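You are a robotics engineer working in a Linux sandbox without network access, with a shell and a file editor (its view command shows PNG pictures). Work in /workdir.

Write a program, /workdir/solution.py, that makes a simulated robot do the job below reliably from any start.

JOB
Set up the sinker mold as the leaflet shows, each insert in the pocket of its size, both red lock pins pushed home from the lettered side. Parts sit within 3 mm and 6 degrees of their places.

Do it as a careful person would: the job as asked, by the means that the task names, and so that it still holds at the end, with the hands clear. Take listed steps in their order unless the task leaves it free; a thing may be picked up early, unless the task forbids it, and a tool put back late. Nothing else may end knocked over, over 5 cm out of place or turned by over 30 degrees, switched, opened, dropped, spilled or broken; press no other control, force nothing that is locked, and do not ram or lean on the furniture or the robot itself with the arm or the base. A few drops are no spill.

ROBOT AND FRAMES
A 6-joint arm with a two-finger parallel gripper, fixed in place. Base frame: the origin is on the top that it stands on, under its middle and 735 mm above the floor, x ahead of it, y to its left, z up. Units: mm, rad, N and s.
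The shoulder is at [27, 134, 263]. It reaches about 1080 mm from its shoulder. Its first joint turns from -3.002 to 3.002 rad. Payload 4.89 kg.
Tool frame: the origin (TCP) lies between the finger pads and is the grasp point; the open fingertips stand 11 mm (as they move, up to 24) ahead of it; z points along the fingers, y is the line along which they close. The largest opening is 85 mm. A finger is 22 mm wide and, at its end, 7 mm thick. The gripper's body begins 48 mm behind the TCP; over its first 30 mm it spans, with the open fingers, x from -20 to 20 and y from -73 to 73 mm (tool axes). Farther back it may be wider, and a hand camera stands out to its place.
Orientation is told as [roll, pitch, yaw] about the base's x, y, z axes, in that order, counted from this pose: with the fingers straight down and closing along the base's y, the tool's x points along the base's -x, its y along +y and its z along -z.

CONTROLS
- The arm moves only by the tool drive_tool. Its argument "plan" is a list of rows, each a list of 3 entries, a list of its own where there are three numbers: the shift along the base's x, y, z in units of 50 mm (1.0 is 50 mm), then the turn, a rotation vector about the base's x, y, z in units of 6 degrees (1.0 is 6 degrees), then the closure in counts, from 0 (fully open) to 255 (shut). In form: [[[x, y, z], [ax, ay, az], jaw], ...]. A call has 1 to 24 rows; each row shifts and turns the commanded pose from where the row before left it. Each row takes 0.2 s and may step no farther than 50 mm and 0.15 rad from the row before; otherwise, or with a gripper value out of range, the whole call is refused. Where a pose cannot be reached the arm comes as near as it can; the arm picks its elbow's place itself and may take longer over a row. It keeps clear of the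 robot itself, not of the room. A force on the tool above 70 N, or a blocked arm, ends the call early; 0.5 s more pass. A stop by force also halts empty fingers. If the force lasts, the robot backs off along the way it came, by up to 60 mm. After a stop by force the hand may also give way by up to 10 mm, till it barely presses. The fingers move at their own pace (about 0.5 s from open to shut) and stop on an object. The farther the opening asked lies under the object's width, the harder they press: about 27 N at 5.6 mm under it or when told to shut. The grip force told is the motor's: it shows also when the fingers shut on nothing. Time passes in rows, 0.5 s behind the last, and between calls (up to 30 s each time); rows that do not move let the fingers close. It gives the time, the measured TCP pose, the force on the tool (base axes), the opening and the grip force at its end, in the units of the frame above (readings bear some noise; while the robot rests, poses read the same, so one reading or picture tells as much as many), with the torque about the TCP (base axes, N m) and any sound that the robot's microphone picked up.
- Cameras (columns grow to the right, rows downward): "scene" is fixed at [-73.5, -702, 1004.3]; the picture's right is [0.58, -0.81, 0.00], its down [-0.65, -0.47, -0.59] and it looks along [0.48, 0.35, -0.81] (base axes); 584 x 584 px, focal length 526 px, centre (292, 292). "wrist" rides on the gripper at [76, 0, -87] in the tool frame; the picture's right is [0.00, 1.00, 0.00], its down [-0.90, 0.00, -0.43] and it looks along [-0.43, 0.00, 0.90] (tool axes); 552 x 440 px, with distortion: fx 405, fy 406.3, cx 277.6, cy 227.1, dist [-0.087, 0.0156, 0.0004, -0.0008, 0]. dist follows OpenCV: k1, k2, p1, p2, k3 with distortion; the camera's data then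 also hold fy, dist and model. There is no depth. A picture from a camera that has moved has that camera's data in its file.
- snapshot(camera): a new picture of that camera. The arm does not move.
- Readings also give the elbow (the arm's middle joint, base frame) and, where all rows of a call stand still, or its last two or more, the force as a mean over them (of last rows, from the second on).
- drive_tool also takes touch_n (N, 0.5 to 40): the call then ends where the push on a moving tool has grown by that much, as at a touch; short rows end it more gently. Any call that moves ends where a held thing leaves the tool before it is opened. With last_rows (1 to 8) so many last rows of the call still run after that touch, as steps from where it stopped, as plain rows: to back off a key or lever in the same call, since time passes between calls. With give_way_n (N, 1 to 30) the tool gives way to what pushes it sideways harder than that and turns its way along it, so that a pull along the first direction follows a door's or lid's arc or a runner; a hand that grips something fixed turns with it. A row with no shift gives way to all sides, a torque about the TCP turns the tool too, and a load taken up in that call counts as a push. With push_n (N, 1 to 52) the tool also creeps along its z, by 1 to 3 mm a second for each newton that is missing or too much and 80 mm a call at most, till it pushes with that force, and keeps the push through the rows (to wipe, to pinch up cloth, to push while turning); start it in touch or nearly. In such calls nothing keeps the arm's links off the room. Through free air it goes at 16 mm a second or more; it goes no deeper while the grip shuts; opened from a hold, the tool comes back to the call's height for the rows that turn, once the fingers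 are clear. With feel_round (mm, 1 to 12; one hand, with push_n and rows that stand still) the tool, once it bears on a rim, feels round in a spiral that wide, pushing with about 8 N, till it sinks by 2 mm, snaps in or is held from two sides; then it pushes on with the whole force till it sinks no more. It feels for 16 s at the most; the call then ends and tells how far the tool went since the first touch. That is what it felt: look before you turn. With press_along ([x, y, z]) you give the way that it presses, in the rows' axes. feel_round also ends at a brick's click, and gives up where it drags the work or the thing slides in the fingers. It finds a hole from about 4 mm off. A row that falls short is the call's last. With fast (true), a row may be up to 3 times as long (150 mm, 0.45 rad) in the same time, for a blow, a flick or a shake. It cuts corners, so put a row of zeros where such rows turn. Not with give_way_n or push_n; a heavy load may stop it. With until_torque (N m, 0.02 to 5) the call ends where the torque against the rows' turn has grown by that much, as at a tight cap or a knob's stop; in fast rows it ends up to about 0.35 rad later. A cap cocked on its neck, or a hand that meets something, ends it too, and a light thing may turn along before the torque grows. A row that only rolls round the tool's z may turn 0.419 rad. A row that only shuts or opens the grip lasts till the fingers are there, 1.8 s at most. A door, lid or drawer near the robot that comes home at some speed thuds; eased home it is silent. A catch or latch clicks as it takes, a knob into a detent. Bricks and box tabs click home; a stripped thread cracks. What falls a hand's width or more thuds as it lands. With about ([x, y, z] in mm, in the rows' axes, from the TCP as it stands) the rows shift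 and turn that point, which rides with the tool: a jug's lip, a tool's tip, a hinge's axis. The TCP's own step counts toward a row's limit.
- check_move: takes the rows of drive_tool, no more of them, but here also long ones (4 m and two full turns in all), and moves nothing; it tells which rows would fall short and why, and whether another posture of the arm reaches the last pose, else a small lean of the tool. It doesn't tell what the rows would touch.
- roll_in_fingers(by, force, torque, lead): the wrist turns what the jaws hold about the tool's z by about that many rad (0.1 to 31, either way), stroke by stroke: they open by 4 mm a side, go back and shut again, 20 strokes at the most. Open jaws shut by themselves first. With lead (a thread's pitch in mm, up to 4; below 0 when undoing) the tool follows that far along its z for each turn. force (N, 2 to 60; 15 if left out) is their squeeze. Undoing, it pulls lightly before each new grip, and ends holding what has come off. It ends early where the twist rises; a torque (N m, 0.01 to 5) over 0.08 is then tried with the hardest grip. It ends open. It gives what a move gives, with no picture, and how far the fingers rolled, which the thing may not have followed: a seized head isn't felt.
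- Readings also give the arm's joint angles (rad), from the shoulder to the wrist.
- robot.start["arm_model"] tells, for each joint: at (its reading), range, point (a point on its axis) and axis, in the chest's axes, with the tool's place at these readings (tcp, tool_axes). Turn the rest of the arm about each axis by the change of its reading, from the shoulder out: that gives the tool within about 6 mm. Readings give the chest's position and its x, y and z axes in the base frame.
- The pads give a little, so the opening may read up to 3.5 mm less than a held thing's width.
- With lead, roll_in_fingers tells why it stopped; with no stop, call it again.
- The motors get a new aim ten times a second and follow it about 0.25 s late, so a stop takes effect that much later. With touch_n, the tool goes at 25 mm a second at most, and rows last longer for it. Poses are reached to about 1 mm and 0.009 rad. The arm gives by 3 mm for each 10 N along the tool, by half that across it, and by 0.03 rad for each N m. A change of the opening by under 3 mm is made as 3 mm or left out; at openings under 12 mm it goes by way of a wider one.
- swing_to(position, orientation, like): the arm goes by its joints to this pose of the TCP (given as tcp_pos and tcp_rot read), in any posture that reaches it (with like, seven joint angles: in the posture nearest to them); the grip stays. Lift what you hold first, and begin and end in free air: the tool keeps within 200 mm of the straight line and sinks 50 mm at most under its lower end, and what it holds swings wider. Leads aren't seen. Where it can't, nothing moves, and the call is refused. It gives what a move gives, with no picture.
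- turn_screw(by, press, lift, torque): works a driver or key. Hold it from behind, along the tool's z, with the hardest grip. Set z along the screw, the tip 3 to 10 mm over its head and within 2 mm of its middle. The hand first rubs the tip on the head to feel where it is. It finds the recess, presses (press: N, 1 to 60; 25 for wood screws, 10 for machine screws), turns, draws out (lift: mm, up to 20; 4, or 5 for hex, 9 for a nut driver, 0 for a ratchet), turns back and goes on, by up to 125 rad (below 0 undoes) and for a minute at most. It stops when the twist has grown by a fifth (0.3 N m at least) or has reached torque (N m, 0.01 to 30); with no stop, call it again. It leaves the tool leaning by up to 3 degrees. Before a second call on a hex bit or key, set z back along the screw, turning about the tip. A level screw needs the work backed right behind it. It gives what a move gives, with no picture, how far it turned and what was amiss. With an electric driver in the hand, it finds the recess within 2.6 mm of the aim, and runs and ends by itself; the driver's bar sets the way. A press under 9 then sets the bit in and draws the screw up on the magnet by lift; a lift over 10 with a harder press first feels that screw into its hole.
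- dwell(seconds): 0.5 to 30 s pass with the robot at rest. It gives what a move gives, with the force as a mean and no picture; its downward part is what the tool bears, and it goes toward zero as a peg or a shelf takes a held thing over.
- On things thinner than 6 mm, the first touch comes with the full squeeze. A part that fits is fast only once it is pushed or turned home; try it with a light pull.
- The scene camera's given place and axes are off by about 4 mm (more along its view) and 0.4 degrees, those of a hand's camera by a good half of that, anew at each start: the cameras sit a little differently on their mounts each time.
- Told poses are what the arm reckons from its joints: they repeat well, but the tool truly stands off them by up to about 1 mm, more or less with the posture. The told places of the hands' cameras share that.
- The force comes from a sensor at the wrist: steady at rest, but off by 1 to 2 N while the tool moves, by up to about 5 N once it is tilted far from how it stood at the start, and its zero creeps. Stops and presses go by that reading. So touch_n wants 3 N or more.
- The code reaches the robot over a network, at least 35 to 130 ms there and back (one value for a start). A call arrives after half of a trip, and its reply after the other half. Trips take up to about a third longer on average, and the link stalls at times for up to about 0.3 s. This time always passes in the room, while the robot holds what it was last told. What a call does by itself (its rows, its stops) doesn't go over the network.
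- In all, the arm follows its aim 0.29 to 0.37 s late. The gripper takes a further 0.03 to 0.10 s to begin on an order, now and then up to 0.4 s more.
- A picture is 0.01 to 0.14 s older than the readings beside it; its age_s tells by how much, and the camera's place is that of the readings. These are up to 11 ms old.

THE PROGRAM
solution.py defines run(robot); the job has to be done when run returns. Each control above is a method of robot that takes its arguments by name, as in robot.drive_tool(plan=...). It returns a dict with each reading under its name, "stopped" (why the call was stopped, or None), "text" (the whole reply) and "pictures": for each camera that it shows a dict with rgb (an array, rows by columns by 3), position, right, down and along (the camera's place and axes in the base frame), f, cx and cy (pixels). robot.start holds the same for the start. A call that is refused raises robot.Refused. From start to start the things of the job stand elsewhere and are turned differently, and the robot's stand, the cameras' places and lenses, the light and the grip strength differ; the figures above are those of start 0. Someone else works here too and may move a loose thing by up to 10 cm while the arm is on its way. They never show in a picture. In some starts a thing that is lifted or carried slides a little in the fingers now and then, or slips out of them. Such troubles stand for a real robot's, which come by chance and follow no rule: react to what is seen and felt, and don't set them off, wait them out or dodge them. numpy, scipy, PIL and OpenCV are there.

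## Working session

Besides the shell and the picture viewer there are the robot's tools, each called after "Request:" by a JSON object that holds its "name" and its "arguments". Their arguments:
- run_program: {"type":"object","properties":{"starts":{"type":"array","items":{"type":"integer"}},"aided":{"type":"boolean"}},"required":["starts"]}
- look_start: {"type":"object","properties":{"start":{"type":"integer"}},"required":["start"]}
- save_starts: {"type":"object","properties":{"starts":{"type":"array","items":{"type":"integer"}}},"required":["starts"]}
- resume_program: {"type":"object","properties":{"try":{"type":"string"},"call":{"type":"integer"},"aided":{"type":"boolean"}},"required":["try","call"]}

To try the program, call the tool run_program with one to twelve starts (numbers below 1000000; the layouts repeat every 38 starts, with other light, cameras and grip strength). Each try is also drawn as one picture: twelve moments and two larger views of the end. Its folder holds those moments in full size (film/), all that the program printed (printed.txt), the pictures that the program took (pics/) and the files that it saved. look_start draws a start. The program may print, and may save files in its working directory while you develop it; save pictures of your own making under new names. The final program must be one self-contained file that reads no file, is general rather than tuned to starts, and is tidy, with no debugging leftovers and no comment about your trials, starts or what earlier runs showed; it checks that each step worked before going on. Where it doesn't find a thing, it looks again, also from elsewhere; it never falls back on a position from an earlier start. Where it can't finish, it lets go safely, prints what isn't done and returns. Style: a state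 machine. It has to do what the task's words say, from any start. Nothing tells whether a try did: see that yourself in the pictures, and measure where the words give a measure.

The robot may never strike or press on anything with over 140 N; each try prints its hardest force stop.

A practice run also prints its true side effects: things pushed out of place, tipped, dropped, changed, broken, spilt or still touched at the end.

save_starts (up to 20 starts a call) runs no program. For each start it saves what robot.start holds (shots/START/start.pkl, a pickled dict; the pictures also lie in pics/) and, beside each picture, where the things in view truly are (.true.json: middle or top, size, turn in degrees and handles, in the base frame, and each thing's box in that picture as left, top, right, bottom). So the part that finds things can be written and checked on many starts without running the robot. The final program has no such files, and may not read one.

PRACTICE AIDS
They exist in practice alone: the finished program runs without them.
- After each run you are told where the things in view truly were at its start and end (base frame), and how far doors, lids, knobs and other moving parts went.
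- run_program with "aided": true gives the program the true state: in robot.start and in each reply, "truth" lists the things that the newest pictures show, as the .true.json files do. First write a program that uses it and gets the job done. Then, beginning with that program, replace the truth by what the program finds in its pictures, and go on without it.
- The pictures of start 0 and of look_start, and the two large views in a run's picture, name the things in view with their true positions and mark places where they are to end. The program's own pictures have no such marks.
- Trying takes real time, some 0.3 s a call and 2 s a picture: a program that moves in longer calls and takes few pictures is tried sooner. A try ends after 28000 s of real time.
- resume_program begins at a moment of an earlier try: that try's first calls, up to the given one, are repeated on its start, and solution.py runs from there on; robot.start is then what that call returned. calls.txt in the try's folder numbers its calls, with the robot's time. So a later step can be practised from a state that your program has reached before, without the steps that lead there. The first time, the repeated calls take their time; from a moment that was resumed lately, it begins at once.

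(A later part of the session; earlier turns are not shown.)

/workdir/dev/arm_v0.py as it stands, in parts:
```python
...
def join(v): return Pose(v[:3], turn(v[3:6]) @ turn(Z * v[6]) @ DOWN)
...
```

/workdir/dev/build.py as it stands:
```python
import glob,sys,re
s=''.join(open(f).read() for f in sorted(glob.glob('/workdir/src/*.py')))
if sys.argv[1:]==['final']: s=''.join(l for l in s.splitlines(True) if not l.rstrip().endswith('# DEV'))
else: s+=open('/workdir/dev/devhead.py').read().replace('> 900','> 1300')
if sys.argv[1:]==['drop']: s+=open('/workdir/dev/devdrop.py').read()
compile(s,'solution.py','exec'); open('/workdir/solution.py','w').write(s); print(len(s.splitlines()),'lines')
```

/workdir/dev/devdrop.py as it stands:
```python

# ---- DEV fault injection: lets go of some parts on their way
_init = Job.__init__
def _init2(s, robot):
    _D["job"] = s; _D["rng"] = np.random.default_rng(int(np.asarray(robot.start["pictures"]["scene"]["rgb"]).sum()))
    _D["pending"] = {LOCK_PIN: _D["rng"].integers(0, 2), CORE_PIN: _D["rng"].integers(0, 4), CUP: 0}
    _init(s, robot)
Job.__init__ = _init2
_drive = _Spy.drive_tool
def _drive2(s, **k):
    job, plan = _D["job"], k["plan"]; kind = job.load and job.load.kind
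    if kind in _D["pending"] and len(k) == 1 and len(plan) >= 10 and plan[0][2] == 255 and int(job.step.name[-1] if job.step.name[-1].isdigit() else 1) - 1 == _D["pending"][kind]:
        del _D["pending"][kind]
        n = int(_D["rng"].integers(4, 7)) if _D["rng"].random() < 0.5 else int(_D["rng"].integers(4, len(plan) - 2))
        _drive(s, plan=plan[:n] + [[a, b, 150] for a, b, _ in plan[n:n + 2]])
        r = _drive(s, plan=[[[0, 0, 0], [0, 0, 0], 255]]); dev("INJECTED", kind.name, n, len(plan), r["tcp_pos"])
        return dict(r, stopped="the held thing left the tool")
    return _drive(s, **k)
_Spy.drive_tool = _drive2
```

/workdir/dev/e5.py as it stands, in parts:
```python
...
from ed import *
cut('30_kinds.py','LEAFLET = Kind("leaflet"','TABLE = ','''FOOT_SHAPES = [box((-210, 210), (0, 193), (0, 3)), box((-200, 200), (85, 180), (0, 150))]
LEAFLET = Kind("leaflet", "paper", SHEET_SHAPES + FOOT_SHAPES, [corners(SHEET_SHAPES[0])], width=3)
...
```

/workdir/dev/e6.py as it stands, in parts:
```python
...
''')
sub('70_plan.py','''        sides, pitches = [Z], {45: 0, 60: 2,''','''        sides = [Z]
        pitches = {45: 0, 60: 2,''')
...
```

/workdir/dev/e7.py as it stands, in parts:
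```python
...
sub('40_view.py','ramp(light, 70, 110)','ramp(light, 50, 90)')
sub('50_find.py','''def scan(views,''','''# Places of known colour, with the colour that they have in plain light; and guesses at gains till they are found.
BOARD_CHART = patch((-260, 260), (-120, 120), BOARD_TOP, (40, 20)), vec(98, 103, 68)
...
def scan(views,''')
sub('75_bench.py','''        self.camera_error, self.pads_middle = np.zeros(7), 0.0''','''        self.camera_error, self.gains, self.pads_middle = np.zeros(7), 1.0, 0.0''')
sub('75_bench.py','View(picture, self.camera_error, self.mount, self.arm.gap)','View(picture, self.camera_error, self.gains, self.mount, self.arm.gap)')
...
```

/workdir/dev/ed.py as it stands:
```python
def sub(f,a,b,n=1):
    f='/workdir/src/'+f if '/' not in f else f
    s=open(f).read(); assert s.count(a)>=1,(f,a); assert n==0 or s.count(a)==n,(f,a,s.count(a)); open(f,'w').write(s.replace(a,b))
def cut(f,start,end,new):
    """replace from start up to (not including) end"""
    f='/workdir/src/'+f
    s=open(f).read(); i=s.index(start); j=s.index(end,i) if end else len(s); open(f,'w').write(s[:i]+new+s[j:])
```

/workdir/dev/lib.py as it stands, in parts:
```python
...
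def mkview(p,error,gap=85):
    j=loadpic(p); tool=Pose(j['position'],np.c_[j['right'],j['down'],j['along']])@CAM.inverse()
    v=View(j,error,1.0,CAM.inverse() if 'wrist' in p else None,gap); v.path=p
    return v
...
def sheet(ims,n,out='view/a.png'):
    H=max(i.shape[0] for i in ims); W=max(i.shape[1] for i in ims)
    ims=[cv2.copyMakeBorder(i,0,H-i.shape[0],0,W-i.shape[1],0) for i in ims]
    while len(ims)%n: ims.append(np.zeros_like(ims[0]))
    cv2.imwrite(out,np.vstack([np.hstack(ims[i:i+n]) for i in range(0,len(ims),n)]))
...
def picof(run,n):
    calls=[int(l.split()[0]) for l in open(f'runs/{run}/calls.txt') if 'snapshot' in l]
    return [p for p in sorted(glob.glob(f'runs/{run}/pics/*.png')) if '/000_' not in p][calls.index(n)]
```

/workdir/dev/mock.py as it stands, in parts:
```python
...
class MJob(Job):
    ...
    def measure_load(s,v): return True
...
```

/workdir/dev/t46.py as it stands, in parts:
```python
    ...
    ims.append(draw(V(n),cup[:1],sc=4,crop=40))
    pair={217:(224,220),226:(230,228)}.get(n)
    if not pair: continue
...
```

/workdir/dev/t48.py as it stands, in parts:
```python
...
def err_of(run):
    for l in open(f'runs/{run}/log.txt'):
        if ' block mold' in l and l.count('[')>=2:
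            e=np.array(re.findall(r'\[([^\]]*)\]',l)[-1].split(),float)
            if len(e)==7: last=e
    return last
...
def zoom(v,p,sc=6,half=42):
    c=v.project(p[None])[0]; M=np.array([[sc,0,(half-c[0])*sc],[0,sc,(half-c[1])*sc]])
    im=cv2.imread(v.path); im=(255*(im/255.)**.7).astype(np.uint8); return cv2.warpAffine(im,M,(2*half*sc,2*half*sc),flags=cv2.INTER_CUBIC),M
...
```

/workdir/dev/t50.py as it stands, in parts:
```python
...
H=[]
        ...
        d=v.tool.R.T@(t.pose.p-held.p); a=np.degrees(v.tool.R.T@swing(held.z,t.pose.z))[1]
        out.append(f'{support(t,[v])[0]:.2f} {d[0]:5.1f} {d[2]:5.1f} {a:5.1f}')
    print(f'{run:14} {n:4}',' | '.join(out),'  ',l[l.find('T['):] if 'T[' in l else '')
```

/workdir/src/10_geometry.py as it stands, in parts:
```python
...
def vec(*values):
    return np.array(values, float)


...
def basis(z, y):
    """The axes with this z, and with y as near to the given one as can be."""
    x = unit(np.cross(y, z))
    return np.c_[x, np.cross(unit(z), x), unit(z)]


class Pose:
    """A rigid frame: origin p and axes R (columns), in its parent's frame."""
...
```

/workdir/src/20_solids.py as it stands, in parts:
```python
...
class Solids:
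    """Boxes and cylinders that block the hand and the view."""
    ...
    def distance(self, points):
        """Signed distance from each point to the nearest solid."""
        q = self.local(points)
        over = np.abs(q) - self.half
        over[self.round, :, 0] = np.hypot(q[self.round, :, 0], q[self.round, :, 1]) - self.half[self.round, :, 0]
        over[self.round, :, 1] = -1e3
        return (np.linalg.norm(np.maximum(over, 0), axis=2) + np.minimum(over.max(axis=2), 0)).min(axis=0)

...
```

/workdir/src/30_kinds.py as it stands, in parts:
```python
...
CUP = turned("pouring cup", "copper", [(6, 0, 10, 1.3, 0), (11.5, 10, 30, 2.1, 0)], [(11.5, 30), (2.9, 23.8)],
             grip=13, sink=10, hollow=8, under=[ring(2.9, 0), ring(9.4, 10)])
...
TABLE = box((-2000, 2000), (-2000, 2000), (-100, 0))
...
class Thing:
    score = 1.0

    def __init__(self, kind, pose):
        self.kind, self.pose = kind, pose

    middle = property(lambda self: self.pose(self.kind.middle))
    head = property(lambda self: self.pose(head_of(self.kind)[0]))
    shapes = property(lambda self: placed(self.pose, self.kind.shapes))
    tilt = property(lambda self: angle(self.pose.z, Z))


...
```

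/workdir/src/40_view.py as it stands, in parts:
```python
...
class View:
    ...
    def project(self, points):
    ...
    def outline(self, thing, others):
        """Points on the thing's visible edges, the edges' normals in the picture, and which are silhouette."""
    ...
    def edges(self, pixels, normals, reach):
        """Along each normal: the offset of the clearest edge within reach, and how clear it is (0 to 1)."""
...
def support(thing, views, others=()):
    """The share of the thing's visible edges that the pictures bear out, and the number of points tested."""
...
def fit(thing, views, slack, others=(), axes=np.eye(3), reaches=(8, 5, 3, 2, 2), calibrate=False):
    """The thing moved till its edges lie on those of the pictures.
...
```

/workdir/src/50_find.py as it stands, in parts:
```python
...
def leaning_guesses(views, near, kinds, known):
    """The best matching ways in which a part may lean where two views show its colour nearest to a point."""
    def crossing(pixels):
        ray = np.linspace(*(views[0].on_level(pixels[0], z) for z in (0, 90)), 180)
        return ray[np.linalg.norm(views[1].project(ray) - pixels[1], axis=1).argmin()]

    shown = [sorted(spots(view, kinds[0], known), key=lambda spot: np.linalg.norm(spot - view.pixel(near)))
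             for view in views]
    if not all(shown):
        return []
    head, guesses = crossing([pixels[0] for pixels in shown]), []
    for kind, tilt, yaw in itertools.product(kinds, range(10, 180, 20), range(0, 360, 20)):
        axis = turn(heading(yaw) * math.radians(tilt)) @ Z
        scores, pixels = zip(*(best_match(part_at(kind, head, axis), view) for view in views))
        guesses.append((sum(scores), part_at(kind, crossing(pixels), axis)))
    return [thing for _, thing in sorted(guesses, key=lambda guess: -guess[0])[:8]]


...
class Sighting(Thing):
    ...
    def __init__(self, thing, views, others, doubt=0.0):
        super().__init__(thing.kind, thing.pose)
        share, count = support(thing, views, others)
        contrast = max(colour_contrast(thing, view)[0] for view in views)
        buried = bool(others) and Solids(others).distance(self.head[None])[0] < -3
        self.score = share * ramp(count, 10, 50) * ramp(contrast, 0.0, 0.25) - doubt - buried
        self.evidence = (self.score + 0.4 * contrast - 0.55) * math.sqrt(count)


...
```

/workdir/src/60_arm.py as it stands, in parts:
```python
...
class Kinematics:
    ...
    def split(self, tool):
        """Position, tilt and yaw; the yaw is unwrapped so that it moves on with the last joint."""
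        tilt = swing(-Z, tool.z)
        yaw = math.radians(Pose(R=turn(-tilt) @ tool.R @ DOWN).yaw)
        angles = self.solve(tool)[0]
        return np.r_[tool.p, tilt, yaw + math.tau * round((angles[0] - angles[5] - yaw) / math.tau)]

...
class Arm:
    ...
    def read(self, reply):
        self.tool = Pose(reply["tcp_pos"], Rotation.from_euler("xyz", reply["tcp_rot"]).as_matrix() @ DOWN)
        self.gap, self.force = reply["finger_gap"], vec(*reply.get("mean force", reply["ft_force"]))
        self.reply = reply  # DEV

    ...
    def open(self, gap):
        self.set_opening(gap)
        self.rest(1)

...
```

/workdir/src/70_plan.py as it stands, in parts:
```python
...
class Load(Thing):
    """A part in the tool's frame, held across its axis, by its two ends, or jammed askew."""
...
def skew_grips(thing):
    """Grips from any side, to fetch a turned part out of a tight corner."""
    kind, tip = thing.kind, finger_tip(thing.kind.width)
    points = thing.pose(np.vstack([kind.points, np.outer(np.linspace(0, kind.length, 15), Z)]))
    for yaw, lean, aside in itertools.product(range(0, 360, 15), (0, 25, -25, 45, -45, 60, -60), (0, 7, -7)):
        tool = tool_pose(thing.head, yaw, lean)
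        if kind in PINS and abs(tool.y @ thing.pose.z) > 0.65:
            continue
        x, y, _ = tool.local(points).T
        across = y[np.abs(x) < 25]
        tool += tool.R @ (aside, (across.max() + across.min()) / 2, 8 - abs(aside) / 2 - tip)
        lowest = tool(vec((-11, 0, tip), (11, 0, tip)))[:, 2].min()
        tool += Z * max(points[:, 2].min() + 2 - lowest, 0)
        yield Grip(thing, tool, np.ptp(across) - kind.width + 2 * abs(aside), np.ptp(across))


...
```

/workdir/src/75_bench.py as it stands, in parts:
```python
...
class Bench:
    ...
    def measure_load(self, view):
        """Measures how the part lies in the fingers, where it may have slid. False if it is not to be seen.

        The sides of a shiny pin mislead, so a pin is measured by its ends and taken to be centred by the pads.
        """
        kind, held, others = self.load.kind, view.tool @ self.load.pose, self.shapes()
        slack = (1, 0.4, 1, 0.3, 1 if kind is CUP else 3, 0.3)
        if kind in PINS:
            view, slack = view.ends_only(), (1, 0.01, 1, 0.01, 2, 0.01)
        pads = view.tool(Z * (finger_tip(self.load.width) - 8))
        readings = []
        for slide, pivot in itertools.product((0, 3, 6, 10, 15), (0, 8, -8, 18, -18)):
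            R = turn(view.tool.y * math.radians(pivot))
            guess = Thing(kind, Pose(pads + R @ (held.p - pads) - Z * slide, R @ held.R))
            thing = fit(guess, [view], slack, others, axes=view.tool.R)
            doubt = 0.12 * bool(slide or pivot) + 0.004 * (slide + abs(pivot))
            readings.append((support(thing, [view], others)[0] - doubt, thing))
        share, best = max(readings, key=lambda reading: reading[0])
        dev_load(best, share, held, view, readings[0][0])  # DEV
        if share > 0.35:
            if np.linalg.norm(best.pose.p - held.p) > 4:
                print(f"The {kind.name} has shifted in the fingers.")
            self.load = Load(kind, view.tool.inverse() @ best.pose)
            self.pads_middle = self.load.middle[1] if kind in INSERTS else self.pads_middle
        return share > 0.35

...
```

View /workdir/view/a.png

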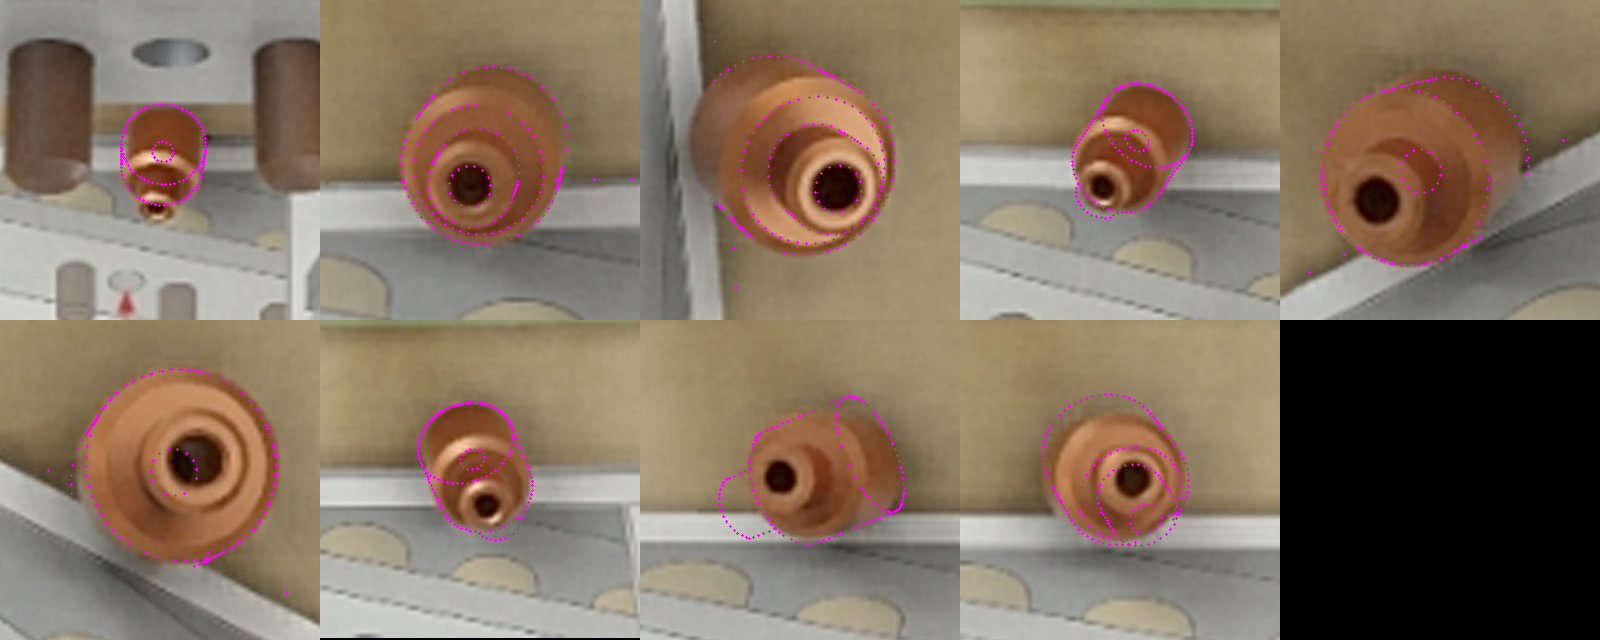

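```bash
cd /workdir && python - <<'E'
import sys; sys.path.insert(0,'dev')
from ed import sub,cut
sub('50_find.py','''    return [thing for _, thing in sorted(guesses, key=lambda guess: -guess[0])[:8]]
''','''    guesses = [thing for _, thing in sorted(guesses, key=lambda guess: -guess[0]) if thing.lowest > -5]
    return [thing for up in (True, False) for thing in [thing for thing in guesses if (thing.tilt < 90) == up][:4]]
''')
sub('30_kinds.py','''    shapes = property(''','''    lowest = property(lambda self: self.pose(self.kind.points)[:, 2].min())
    shapes = property(''')
sub('50_find.py','''        buried = bool(others) and Solids(others).distance(self.head[None])[0] < -3
''','''        buried = self.lowest < -4 or Solids([*others, TABLE]).distance(self.head[None])[0] < -3
''')
sub('70_plan.py','max(points[:, 2].min() + 2 - lowest, 0)','max(thing.lowest + 2 - lowest, 0)')
E
sed -i 's/pair={217:(224,220),226:(230,228)}/pair={217:(224,220),226:(230,228),232:(228,230),234:(220,224),236:(236,234)}/' dev/t46.py; time OMP_NUM_THREADS=1 python dev/t46.py
```

```text
217 [('pouring cup', array([ 443.96, -156.9 ,   23.5 ]), array([-0.02, -1.  , -0.  ]), 90, 0.51)]
  (224, 220) ('pouring cup', array([ 444.88, -131.72,   18.28]), array([-0.11,  0.39, -0.91]), 156, 0.71)
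  grip (array([ 454.54, -147.3 ,   23.38]), array([-0.43,  0.75, -0.5 ])) clear to leaflet -1.2772686795460046
226 [('pouring cup', array([ 447.11, -123.19,   11.5 ]), array([-0.51, -0.86,  0.  ]), 90, 0.59)]
  (230, 228) ('pouring cup', array([ 445.07, -131.73,   18.05]), array([-0.11,  0.38, -0.92]), 157, 0.6)
  grip (array([ 454.76, -147.32,   23.17]), array([-0.43,  0.75, -0.5 ])) clear to leaflet -1.1157348535205571
232 [('pouring cup', array([ 441.3 , -122.33,   11.5 ]), array([ 0.39, -0.92,  0.  ]), 90, 0.58)]
  (228, 230) ('pouring cup', array([ 445.07, -131.74,   18.09]), array([-0.11,  0.38, -0.92]), 157, 0.6)
  grip (array([ 454.76, -147.33,   23.22]), array([-0.43,  0.75, -0.5 ])) clear to leaflet -1.1350818791049875
234 [('pouring cup', array([ 448.89, -126.75,   11.5 ]), array([-0.92, -0.39,  0.  ]), 90, 0.46)]
  (220, 224) ('pouring cup', array([ 444.9 , -131.73,   18.29]), array([-0.11,  0.39, -0.92]), 156, 0.71)
  grip (array([ 454.56, -147.31,   23.4 ]), array([-0.43,  0.75, -0.5 ])) clear to leaflet -1.2487576973545487
236 [('pouring cup', array([ 442.45, -129.5 ,   15.  ]), array([-0., -0., -1.]), 180, 0.46)]
  (236, 234) ('pouring cup', array([ 444.39, -132.06,   18.64]), array([-0.16,  0.41, -0.9 ]), 154, 0.57)
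  grip (array([ 453.79, -147.55,   23.58]), array([-0.43,  0.75, -0.5 ])) clear to leaflet -1.4622735293301548
real	1m10.289s
user	1m10.028s
sys	0m0.534s
```

```bash
cd /workdir && nproc && ls -d runs/027* runs/031* | OMP_NUM_THREADS=1 timeout 570 xargs -P $(nproc) -n 1 python dev/replay.py new 2>&1 | sed 's/\[[^]]*\]//' | cut -c1-170 | sort
```

```text
2
start1001 5  1:0.83 1/2:0.91 1/4:0.92 2:0.90 C:0.93 C:0.93 C:0.91 C:0.89 L:0.75 L:0.71 CUP:0.82 PL:0.91
start1002 5  1:0.87 1/2:0.90 1/4:0.87 2:0.80 C:0.91 C:0.91 C:0.89 C:0.84 L:0.69 L:0.67 CUP:0.72 PL:0.89
start1003 5  1:0.84 1/2:0.80 1/4:0.89 2:0.91 C:0.93 C:0.92 C:0.91 C:0.89 L:0.74 L:0.71 CUP:0.85 PL:0.94
start1003 5  1:0.85 1/2:0.81 1/4:0.91 2:0.89 C:0.93 C:0.90 C:0.90 C:0.86 L:0.77 L:0.76 CUP:0.84 PL:0.95
start1004 5  1:0.86 1/2:0.91 1/4:0.90 2:0.83 C:0.94 C:0.92 C:0.91 C:0.86 L:0.73 L:0.72 CUP:0.70 PL:0.95
start1005 5  1:0.71 1/2:0.65 1/4:0.62 2:0.83 C:0.82 C:0.76 C:0.76 C:0.72 L:0.69 L:0.66 CUP:0.62 PL:0.72
start1006 5  1:0.72 1/2:0.59 1/4:0.80 2:0.77 C:0.89 C:0.84 C:0.79 C:0.76 L:0.81 L:0.63 CUP:0.63 PL:0.75
start1007 3  1:0.87 1/2:0.84 1/4:0.81 2:0.87 C:0.89 C:0.84 C:0.82 C:0.81 L:0.67 L:0.64 CUP:0.70 PL:0.86
start1008 3  1:0.86 1/2:0.91 1/4:0.85 2:0.80 C:0.93 C:0.90 C:0.89 C:0.86 L:0.77 L:0.70 CUP:0.89 PL:0.90
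start1009 3  1:0.79 1/2:0.88 1/4:0.84 2:0.88 C:0.90 C:0.84 C:0.79 C:0.79 L:0.75 L:0.67 CUP:0.67 PL:0.78
start1010 3  1:0.74 1/2:0.88 1/4:0.94 2:0.87 C:0.84 C:0.75 C:0.73 C:0.69 L:0.68 L:0.64 CUP:0.77 PL:0.71
start1011 3  1/2:0.81 1/4:0.80 1/4:0.71 2:0.86 C:0.92 C:0.88 C:0.84 C:0.81 L:0.72 L:0.70 CUP:0.69 PL:0.90
start1012 3  1:0.84 1/2:0.82 1/4:0.85 2:0.70 C:0.91 C:0.86 C:0.85 C:0.79 L:0.71 L:0.62 CUP:0.72 PL:0.82
start1013 3  1:0.87 1/2:0.72 1/4:0.85 2:0.89 C:0.93 C:0.90 C:0.89 C:0.88 L:0.75 L:0.74 CUP:0.80 PL:0.95
start1014 5  1:0.93 1/2:0.79 1/4:0.90 2:0.83 C:0.85 C:0.84 C:0.84 C:0.82 L:0.75 L:0.73 CUP:0.91 PL:0.94
start1015 5  1:0.94 1/2:0.88 1/4:0.80 2:0.86 C:0.92 C:0.88 C:0.85 C:0.84 L:0.76 L:0.71 CUP:0.72 PL:0.93
start1016 5  1:0.83 1/2:0.95 1/4:0.84 2:0.88 C:0.87 C:0.85 C:0.83 C:0.82 L:0.75 L:0.73 PL:0.89
start1017 5  1:0.88 1/2:0.77 1/4:0.58 2:0.83 C:0.88 C:0.84 C:0.84 C:0.82 L:0.69 L:0.64 CUP:0.67 PL:0.89
start1018 5  1:0.86 1/2:0.77 1/4:0.85 2:0.89 C:0.93 C:0.92 C:0.91 C:0.91 L:0.81 L:0.78 CUP:0.69 PL:0.94
start2009 5  1:0.75 1/2:0.75 1/4:0.92 2:0.76 C:0.88 C:0.82 C:0.81 C:0.74 C:0.50 L:0.69 L:0.58 CUP:0.63 PL:0.71
start2016 5  1:0.82 1/2:0.83 1/4:0.95 2:0.93 C:0.93 C:0.89 C:0.88 C:0.88 L:0.81 L:0.72 CUP:0.91 PL:0.92
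start2040 5  1:0.80 1/2:0.77 1/4:0.79 2:0.76 C:0.89 C:0.83 C:0.82 C:0.78 L:0.66 L:0.64 CUP:0.85 PL:0.79
start2049 5  1:0.88 1/4:0.77 1/4:0.75 2:0.85 C:0.90 C:0.86 C:0.83 C:0.81 L:0.69 L:0.68 CUP:0.84 PL:0.87
start2051 5  1:0.91 1/2:0.88 1/4:0.83 2:0.89 C:0.84 C:0.84 C:0.82 C:0.81 L:0.78 L:0.77 CUP:0.71 PL:0.93
```

```bash
cd /workdir && cat > dev/t54.py <<'E'
exec(open('dev/t50.py').read().split('K=[CUP')[0])
class J(Bench):
    def __init__(s): s.pads_middle=0
    def shapes(s): return []
e=err_of('032_start2040')
for run,n,e,p,l in H+[('032_start2040',n,e,vec(-.5,.2,36.5),t) for n,t in ((391,'t4'),(415,'t5'),(439,'t4'),(451,'t8'))]:
    v=mkview(picof(run,n),e,22.); j=J(); j.load=Load(CUP,Pose(p,basis(-Z,Y))); print(run,n,l[-3:],end=' '); j.measure_load(v)
E
OMP_NUM_THREADS=1 python dev/t54.py; (OMP_NUM_THREADS=1 timeout 500 python dev/mock.py 5 0.0 28 12 19 29 2>&1 | tail -8) & (OMP_NUM_THREADS=1 timeout 500 python dev/mock.py 6 0.1 3 26 7 2>&1 | tail -12); wait
```

```text
025_start111 289  t0 0#0   load 0.90 0.90 [ 0.04 -0.39  0.16] [0.04 0.21 0.  ] 
025_start82 369  t0 0#0   load 0.92 0.92 [ 0.28  0.29 -0.67] [ 0.01 -0.53  0.  ] 
025_start88 339  t0 0#0   load 0.89 0.89 [ 0.03 -0.09 -0.55] [-0.01 -0.61  0.  ] 
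025_start93 291  t0 0#0   load 0.87 0.87 [ 0.3  -0.18 -0.2 ] [-0.03 -0.71 -0.  ] 
026_start80 308  t1 0#0   load 0.90 0.90 [-0.22 -0.18 -0.89] [-0.06 -0.67  0.  ] 
032_start1016 224  t1 0#0   load 0.87 0.87 [-0.53 -0.09 -0.46] [ 0.05 -0.47 -0.  ] 
032_start2040 235  t0 0#0   load 0.90 0.90 [-0.37 -0.25 -0.17] [ 0.04 -0.42 -0.  ] 
032_start2040 271  t0 0#0   load 0.86 0.86 [-0.57 -0.18 -0.2 ] [ 0.07 -0.22  0.  ] 
032_start2040 307  t0 0#0   load 0.50 0.50 [-0.69 -0.14  0.99] [0.04 0.51 0.  ] 
032_start2040 331  t0 0#0   load 0.47 0.44 [-2.02 -0.17  3.38] [ 0.02  0.93 -0.  ] 
032_start2040 355  t0 0#0   load 0.85 0.85 [-1.04 -0.16 -0.2 ] [ 0.05 -0.12 -0.  ] 
032_start2040 379  t1 0#0   load 0.78 0.78 [-0.58 -0.17  0.36] [ 0.02 -0.1  -0.  ] 
032_start2040 403  t0 0#0   load 0.57 0.57 [-0.67 -0.13  1.03] [0.03 0.24 0.  ] 
032_start2040 427  t0 0#0   load 0.49 0.46 [-1.89 -0.17  3.45] [ 0.02  0.86 -0.  ] 
032_start2040 463  t1 0#0   load 0.70 0.70 [-0.82 -0.12  0.54] [0.03 0.15 0.  ] 
032_start2040 391 t4 0#0   load 0.76 0.76 [-0.1  -0.13  0.58] [ 0.05 -0.03 -0.  ] 
032_start2040 415 t5 0#0   load 0.84 0.84 [-0.12 -0.24 -0.02] [ 0.04 -0.44 -0.  ] 
032_start2040 439 t4 0#0   load 0.83 0.83 [-0.23 -0.12  0.41] [ 0.05 -0.2  -0.  ] 
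032_start2040 451 t8 0#0   load 0.80 0.80 [-0.2  -0.09  0.66] [ 0.06  0.18 -0.  ] 
The mold is set up.
  layout 28: clock 399 cpu 38 set_down 2 make_room 0 back_off 0 slide 2 drops 0 leeway 3
The mold is set up.
  layout 12: clock 361 cpu 14 set_down 1 make_room 0 back_off 0 slide 2 drops 0 leeway 4
The mold is set up.
  layout 19: clock 322 cpu 12 set_down 1 make_room 0 back_off 0 slide 0 drops 0 leeway 1
The mold is set up.
  layout 29: clock 440 cpu 31 set_down 4 make_room 0 back_off 0 slide 2 drops 0 leeway 10
The lock pin slipped out of the fingers.
The lock pin slipped out of the fingers.
The lock pin slipped out of the fingers.
The lock pin slipped out of the fingers.
The lock pin slipped out of the fingers.
The lock pin slipped out of the fingers.
The lock pin slipped out of the fingers.
The lock pin slipped out of the fingers.
The lock pin slipped out of the fingers.
Not done (no headway in make_room): lock pin 2, core pin 1, core pin 2, core pin 3, core pin 4, pouring cup.
   stuck on lock pin board [ 495. -262.    0.] 0.0 local [-188.46  212.15    8.  ] [-1.   -0.09  0.  ]
  layout 7: clock 823 cpu 29 set_down 4 make_room 11 back_off 0 slide 2 drops 15 leeway -6
```

```bash
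cd /workdir && cat > dev/t55.py <<'E'
exec(open('dev/t50.py').read().split('K=[CUP')[0])
ims=[]
for run,n,e,p,l in [H[8]]:
    v=mkview(picof(run,n),e,22.); held=v.tool@Pose(p,basis(-Z,Y))
    for R in ((),(8,),(8,5),(8,5,3),(8,5,3,2,2),(4,3,2,2)):
        t=fit(Thing(CUP,held),[v],(1,.4,1,.3,1,.3),[],axes=v.tool.R,reaches=R)
        print(R,v.tool.R.T@(t.pose.p-held.p),support(t,[v]))
        im,M=zoom(v,held(CUP.middle+Z*5),4,56)
        P,nn,_=v.outline(t,[]); uv=v.project(P); o,cl=v.edges(uv,nn,2)
        for u,oo,k in zip(uv,o,cl): cv2.circle(im,tuple(np.round(M@[*u,1]).astype(int)),2,(0,255,0) if k>.7 and abs(oo)<.7 else (0,0,255) if k<.4 else (255,0,255) if abs(oo)>=.7 else (0,255,255),-1)
        ims.append(im)
sheet(ims,3)
for run,n,e,p,l in H:
    v=mkview(picof(run,n),e,22.); held=v.tool@Pose(p,basis(-Z,Y)); out=[]
    for R in ((8,5,3,2,2),(4,3,2,2),(8,5,3,3,3,2,2),(6,4,3,2,2)):
        t=fit(Thing(CUP,held),[v],(1,.4,1,.3,1,.3),[],axes=v.tool.R,reaches=R); d=v.tool.R.T@(t.pose.p-held.p)
        out.append(f'{support(t,[v])[0]:.2f} {d[0]:5.1f} {d[2]:5.1f}')
    print(f'{run:14} {n:4}',' | '.join(out))
E
OMP_NUM_THREADS=1 python dev/t55.py
```

```text
() [0. 0. 0.] (np.float64(0.5116730340884588), 105)
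(8,) [-1.11 -0.5   2.01] (np.float64(0.4523884163396326), 108)
(8, 5) [-1.12 -0.42  2.17] (np.float64(0.4731193244524214), 106)
(8, 5, 3) [-0.91 -0.32  1.87] (np.float64(0.45090965457123044), 105)
(8, 5, 3, 2, 2) [-0.69 -0.14  0.99] (np.float64(0.5009977418455471), 104)
(4, 3, 2, 2) [-0.4  -0.3  -0.66] (np.float64(0.8607167892313702), 103)
025_start111    289 0.90   0.0   0.2 | 0.90   0.0   0.2 | 0.90   0.0   0.2 | 0.90   0.0   0.2
025_start82     369 0.92   0.3  -0.7 | 0.92   0.3  -0.7 | 0.92   0.3  -0.7 | 0.92   0.3  -0.7
025_start88     339 0.89   0.0  -0.6 | 0.90   0.0  -0.6 | 0.89   0.0  -0.5 | 0.89   0.0  -0.5
025_start93     291 0.87   0.3  -0.2 | 0.87   0.3  -0.2 | 0.87   0.3  -0.2 | 0.87   0.3  -0.2
026_start80     308 0.90  -0.2  -0.9 | 0.90  -0.2  -0.9 | 0.90  -0.2  -0.9 | 0.81  -0.2  -0.6
032_start1016   224 0.87  -0.5  -0.5 | 0.86  -0.5  -0.5 | 0.87  -0.5  -0.5 | 0.87  -0.5  -0.5
032_start2040   235 0.90  -0.4  -0.2 | 0.90  -0.4  -0.3 | 0.90  -0.4  -0.3 | 0.90  -0.4  -0.3
032_start2040   271 0.86  -0.6  -0.2 | 0.89  -0.5  -0.5 | 0.89  -0.5  -0.5 | 0.86  -0.6  -0.2
032_start2040   307 0.50  -0.7   1.0 | 0.86  -0.4  -0.7 | 0.49  -0.7   1.0 | 0.49  -0.7   1.0
032_start2040   331 0.44  -0.8   1.2 | 0.85  -0.6  -0.5 | 0.43  -0.8   1.3 | 0.43  -0.8   1.2
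032_start2040   355 0.85  -1.0  -0.2 | 0.84  -1.0  -0.2 | 0.86  -1.0  -0.4 | 0.86  -1.0  -0.4
032_start2040   379 0.78  -0.6   0.4 | 0.88  -0.4  -0.5 | 0.88  -0.4  -0.5 | 0.86  -0.5  -0.3
032_start2040   403 0.57  -0.7   1.0 | 0.84  -0.5  -0.4 | 0.77  -0.6   0.5 | 0.62  -0.7   0.9
032_start2040   427 0.46  -0.7   1.2 | 0.87  -0.5  -0.4 | 0.49  -0.7   1.1 | 0.49  -0.7   1.1
032_start2040   463 0.70  -0.8   0.5 | 0.85  -0.7  -0.3 | 0.59  -0.8   0.8 | 0.59  -0.8   0.8
```

View /workdir/view/a.png

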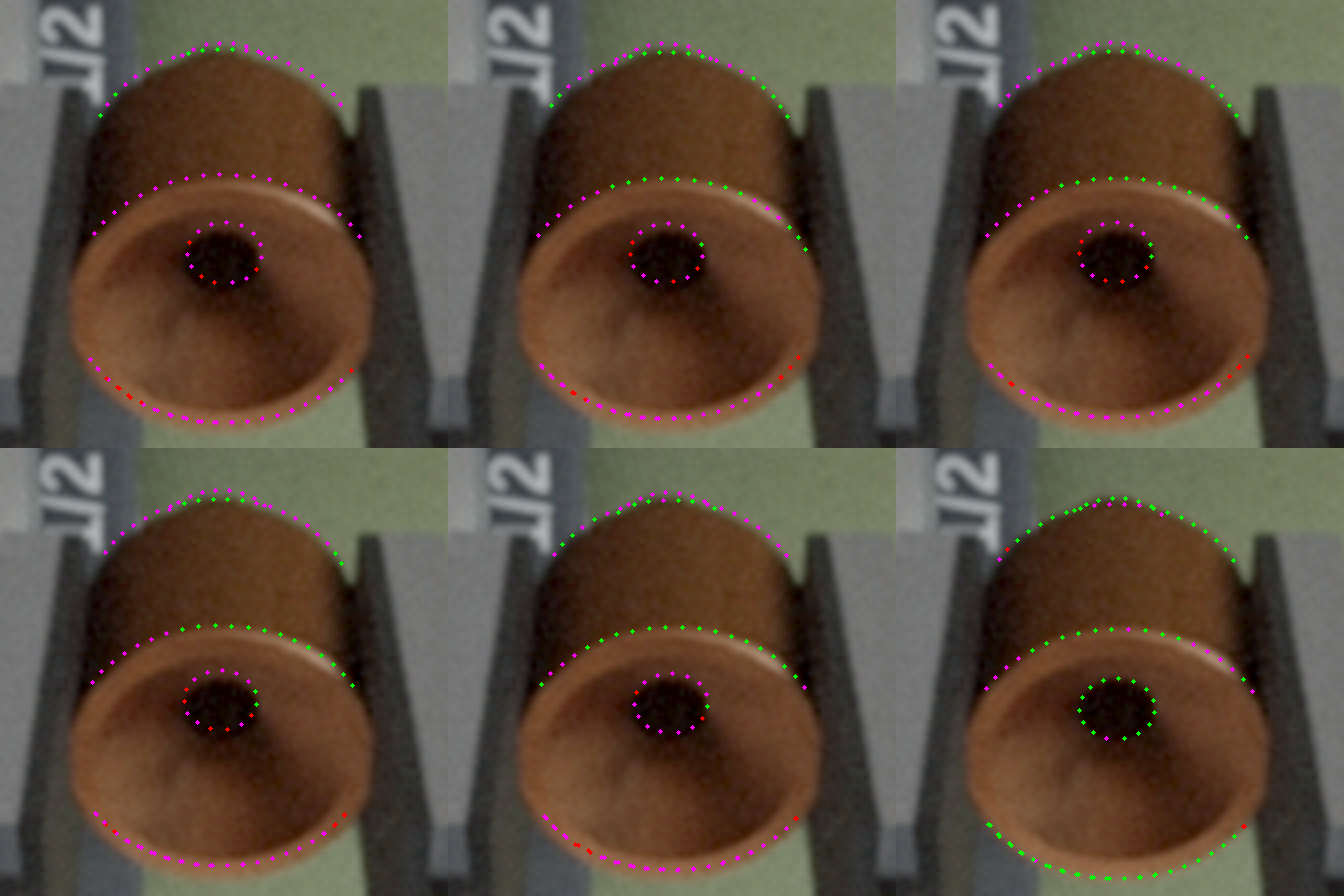

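```bash
cd /workdir && python - <<'E'
import sys; sys.path.insert(0,'dev')
from ed import sub,cut
sub('75_bench.py','slack = (1, 0.4, 1, 0.3, 1 if kind is CUP else 3, 0.3)','slack = (1, 0.4, 1, 0.3, 2, 0.3)')
sub('75_bench.py','for slide, pivot in itertools.product((0, 3, 6, 10, 15), (0, 8, -8, 18, -18)):','for slide, pivot, reach in itertools.product((0, 3, 6, 10, 15), (0, 8, -8, 18, -18), (8, 4)):')
sub('75_bench.py','thing = fit(guess, [view], slack, others, axes=view.tool.R)','thing = fit(guess, [view], slack, others, axes=view.tool.R, reaches=(reach, 0.6 * reach, 3, 2, 2))')
E
time OMP_NUM_THREADS=1 python dev/t54.py
```

```text
025_start111 289  t0 0#0   load 0.90 0.90 [ 0.05 -0.39  0.16] [ 0.04  0.25 -0.  ] 
025_start82 369  t0 0#0   load 0.92 0.92 [ 0.23  0.29 -0.65] [ 0.01 -0.62  0.  ] 
025_start88 339  t0 0#0   load 0.90 0.86 [-0.02 -0.09 -0.54] [-0.02 -0.74  0.  ] 
025_start93 291  t0 0#0   load 0.86 0.86 [ 0.22 -0.18 -0.18] [-0.03 -0.85 -0.  ] 
026_start80 308  t1 0#0   load 0.90 0.90 [-0.27 -0.18 -0.87] [-0.06 -0.76 -0.  ] 
032_start1016 224  t1 0#0   load 0.87 0.87 [-0.6  -0.08 -0.45] [ 0.05 -0.58  0.  ] 
032_start2040 235  t0 0#0   load 0.90 0.89 [-0.39 -0.29 -0.27] [ 0.02 -0.58  0.  ] 
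032_start2040 271  t0 0#0   load 0.89 0.54 [-0.57 -0.25 -0.46] [ 0.03 -0.42  0.  ] 
032_start2040 307  t0 0#0   load 0.86 0.42 [-0.46 -0.3  -0.65] [ 0.03 -0.58  0.  ] 
032_start2040 331  t0 0#0   load 0.72 0.41 [-0.66 -0.08  0.33] [0.06 0.13 0.  ] 
032_start2040 355  t0 0#0   load 0.78 0.40 [-1.03 -0.1   0.13] [ 0.04  0.21 -0.  ] 
032_start2040 379  t1 0#0   load 0.87 0.53 [-0.45 -0.31 -0.53] [ 0.   -0.72  0.  ] 
032_start2040 403  t0 0#0   load 0.84 0.44 [-0.54 -0.27 -0.43] [ 0.02 -0.84  0.  ] 
032_start2040 427  t0 0#0   load 0.87 0.41 [-0.47 -0.27 -0.5 ] [ 0.01 -0.66  0.  ] 
032_start2040 463  t1 0#0   load 0.82 0.44 [-0.79 -0.13 -0.01] [ 0.03 -0.28 -0.  ] 
032_start2040 391 t4 0#0   load 0.82 0.43 [ 0.03 -0.24 -0.23] [ 0.02 -0.5  -0.  ] 
032_start2040 415 t5 0#0   load 0.85 0.83 [-0.16 -0.26 -0.06] [ 0.03 -0.63 -0.  ] 
032_start2040 439 t4 0#0   load 0.86 0.39 [-0.16 -0.25 -0.14] [ 0.02 -0.57  0.  ] 
032_start2040 451 t8 0#0   load 0.86 0.44 [-0.13 -0.23 -0.12] [ 0.03 -0.33 -0.  ] 
real	0m30.542s
user	0m27.913s
sys	0m0.268s
```

```bash
cd /workdir && python dev/build.py && awk 'length>120' src/*.py | grep -v "# DEV" | head
```

```text
1826 lines
```

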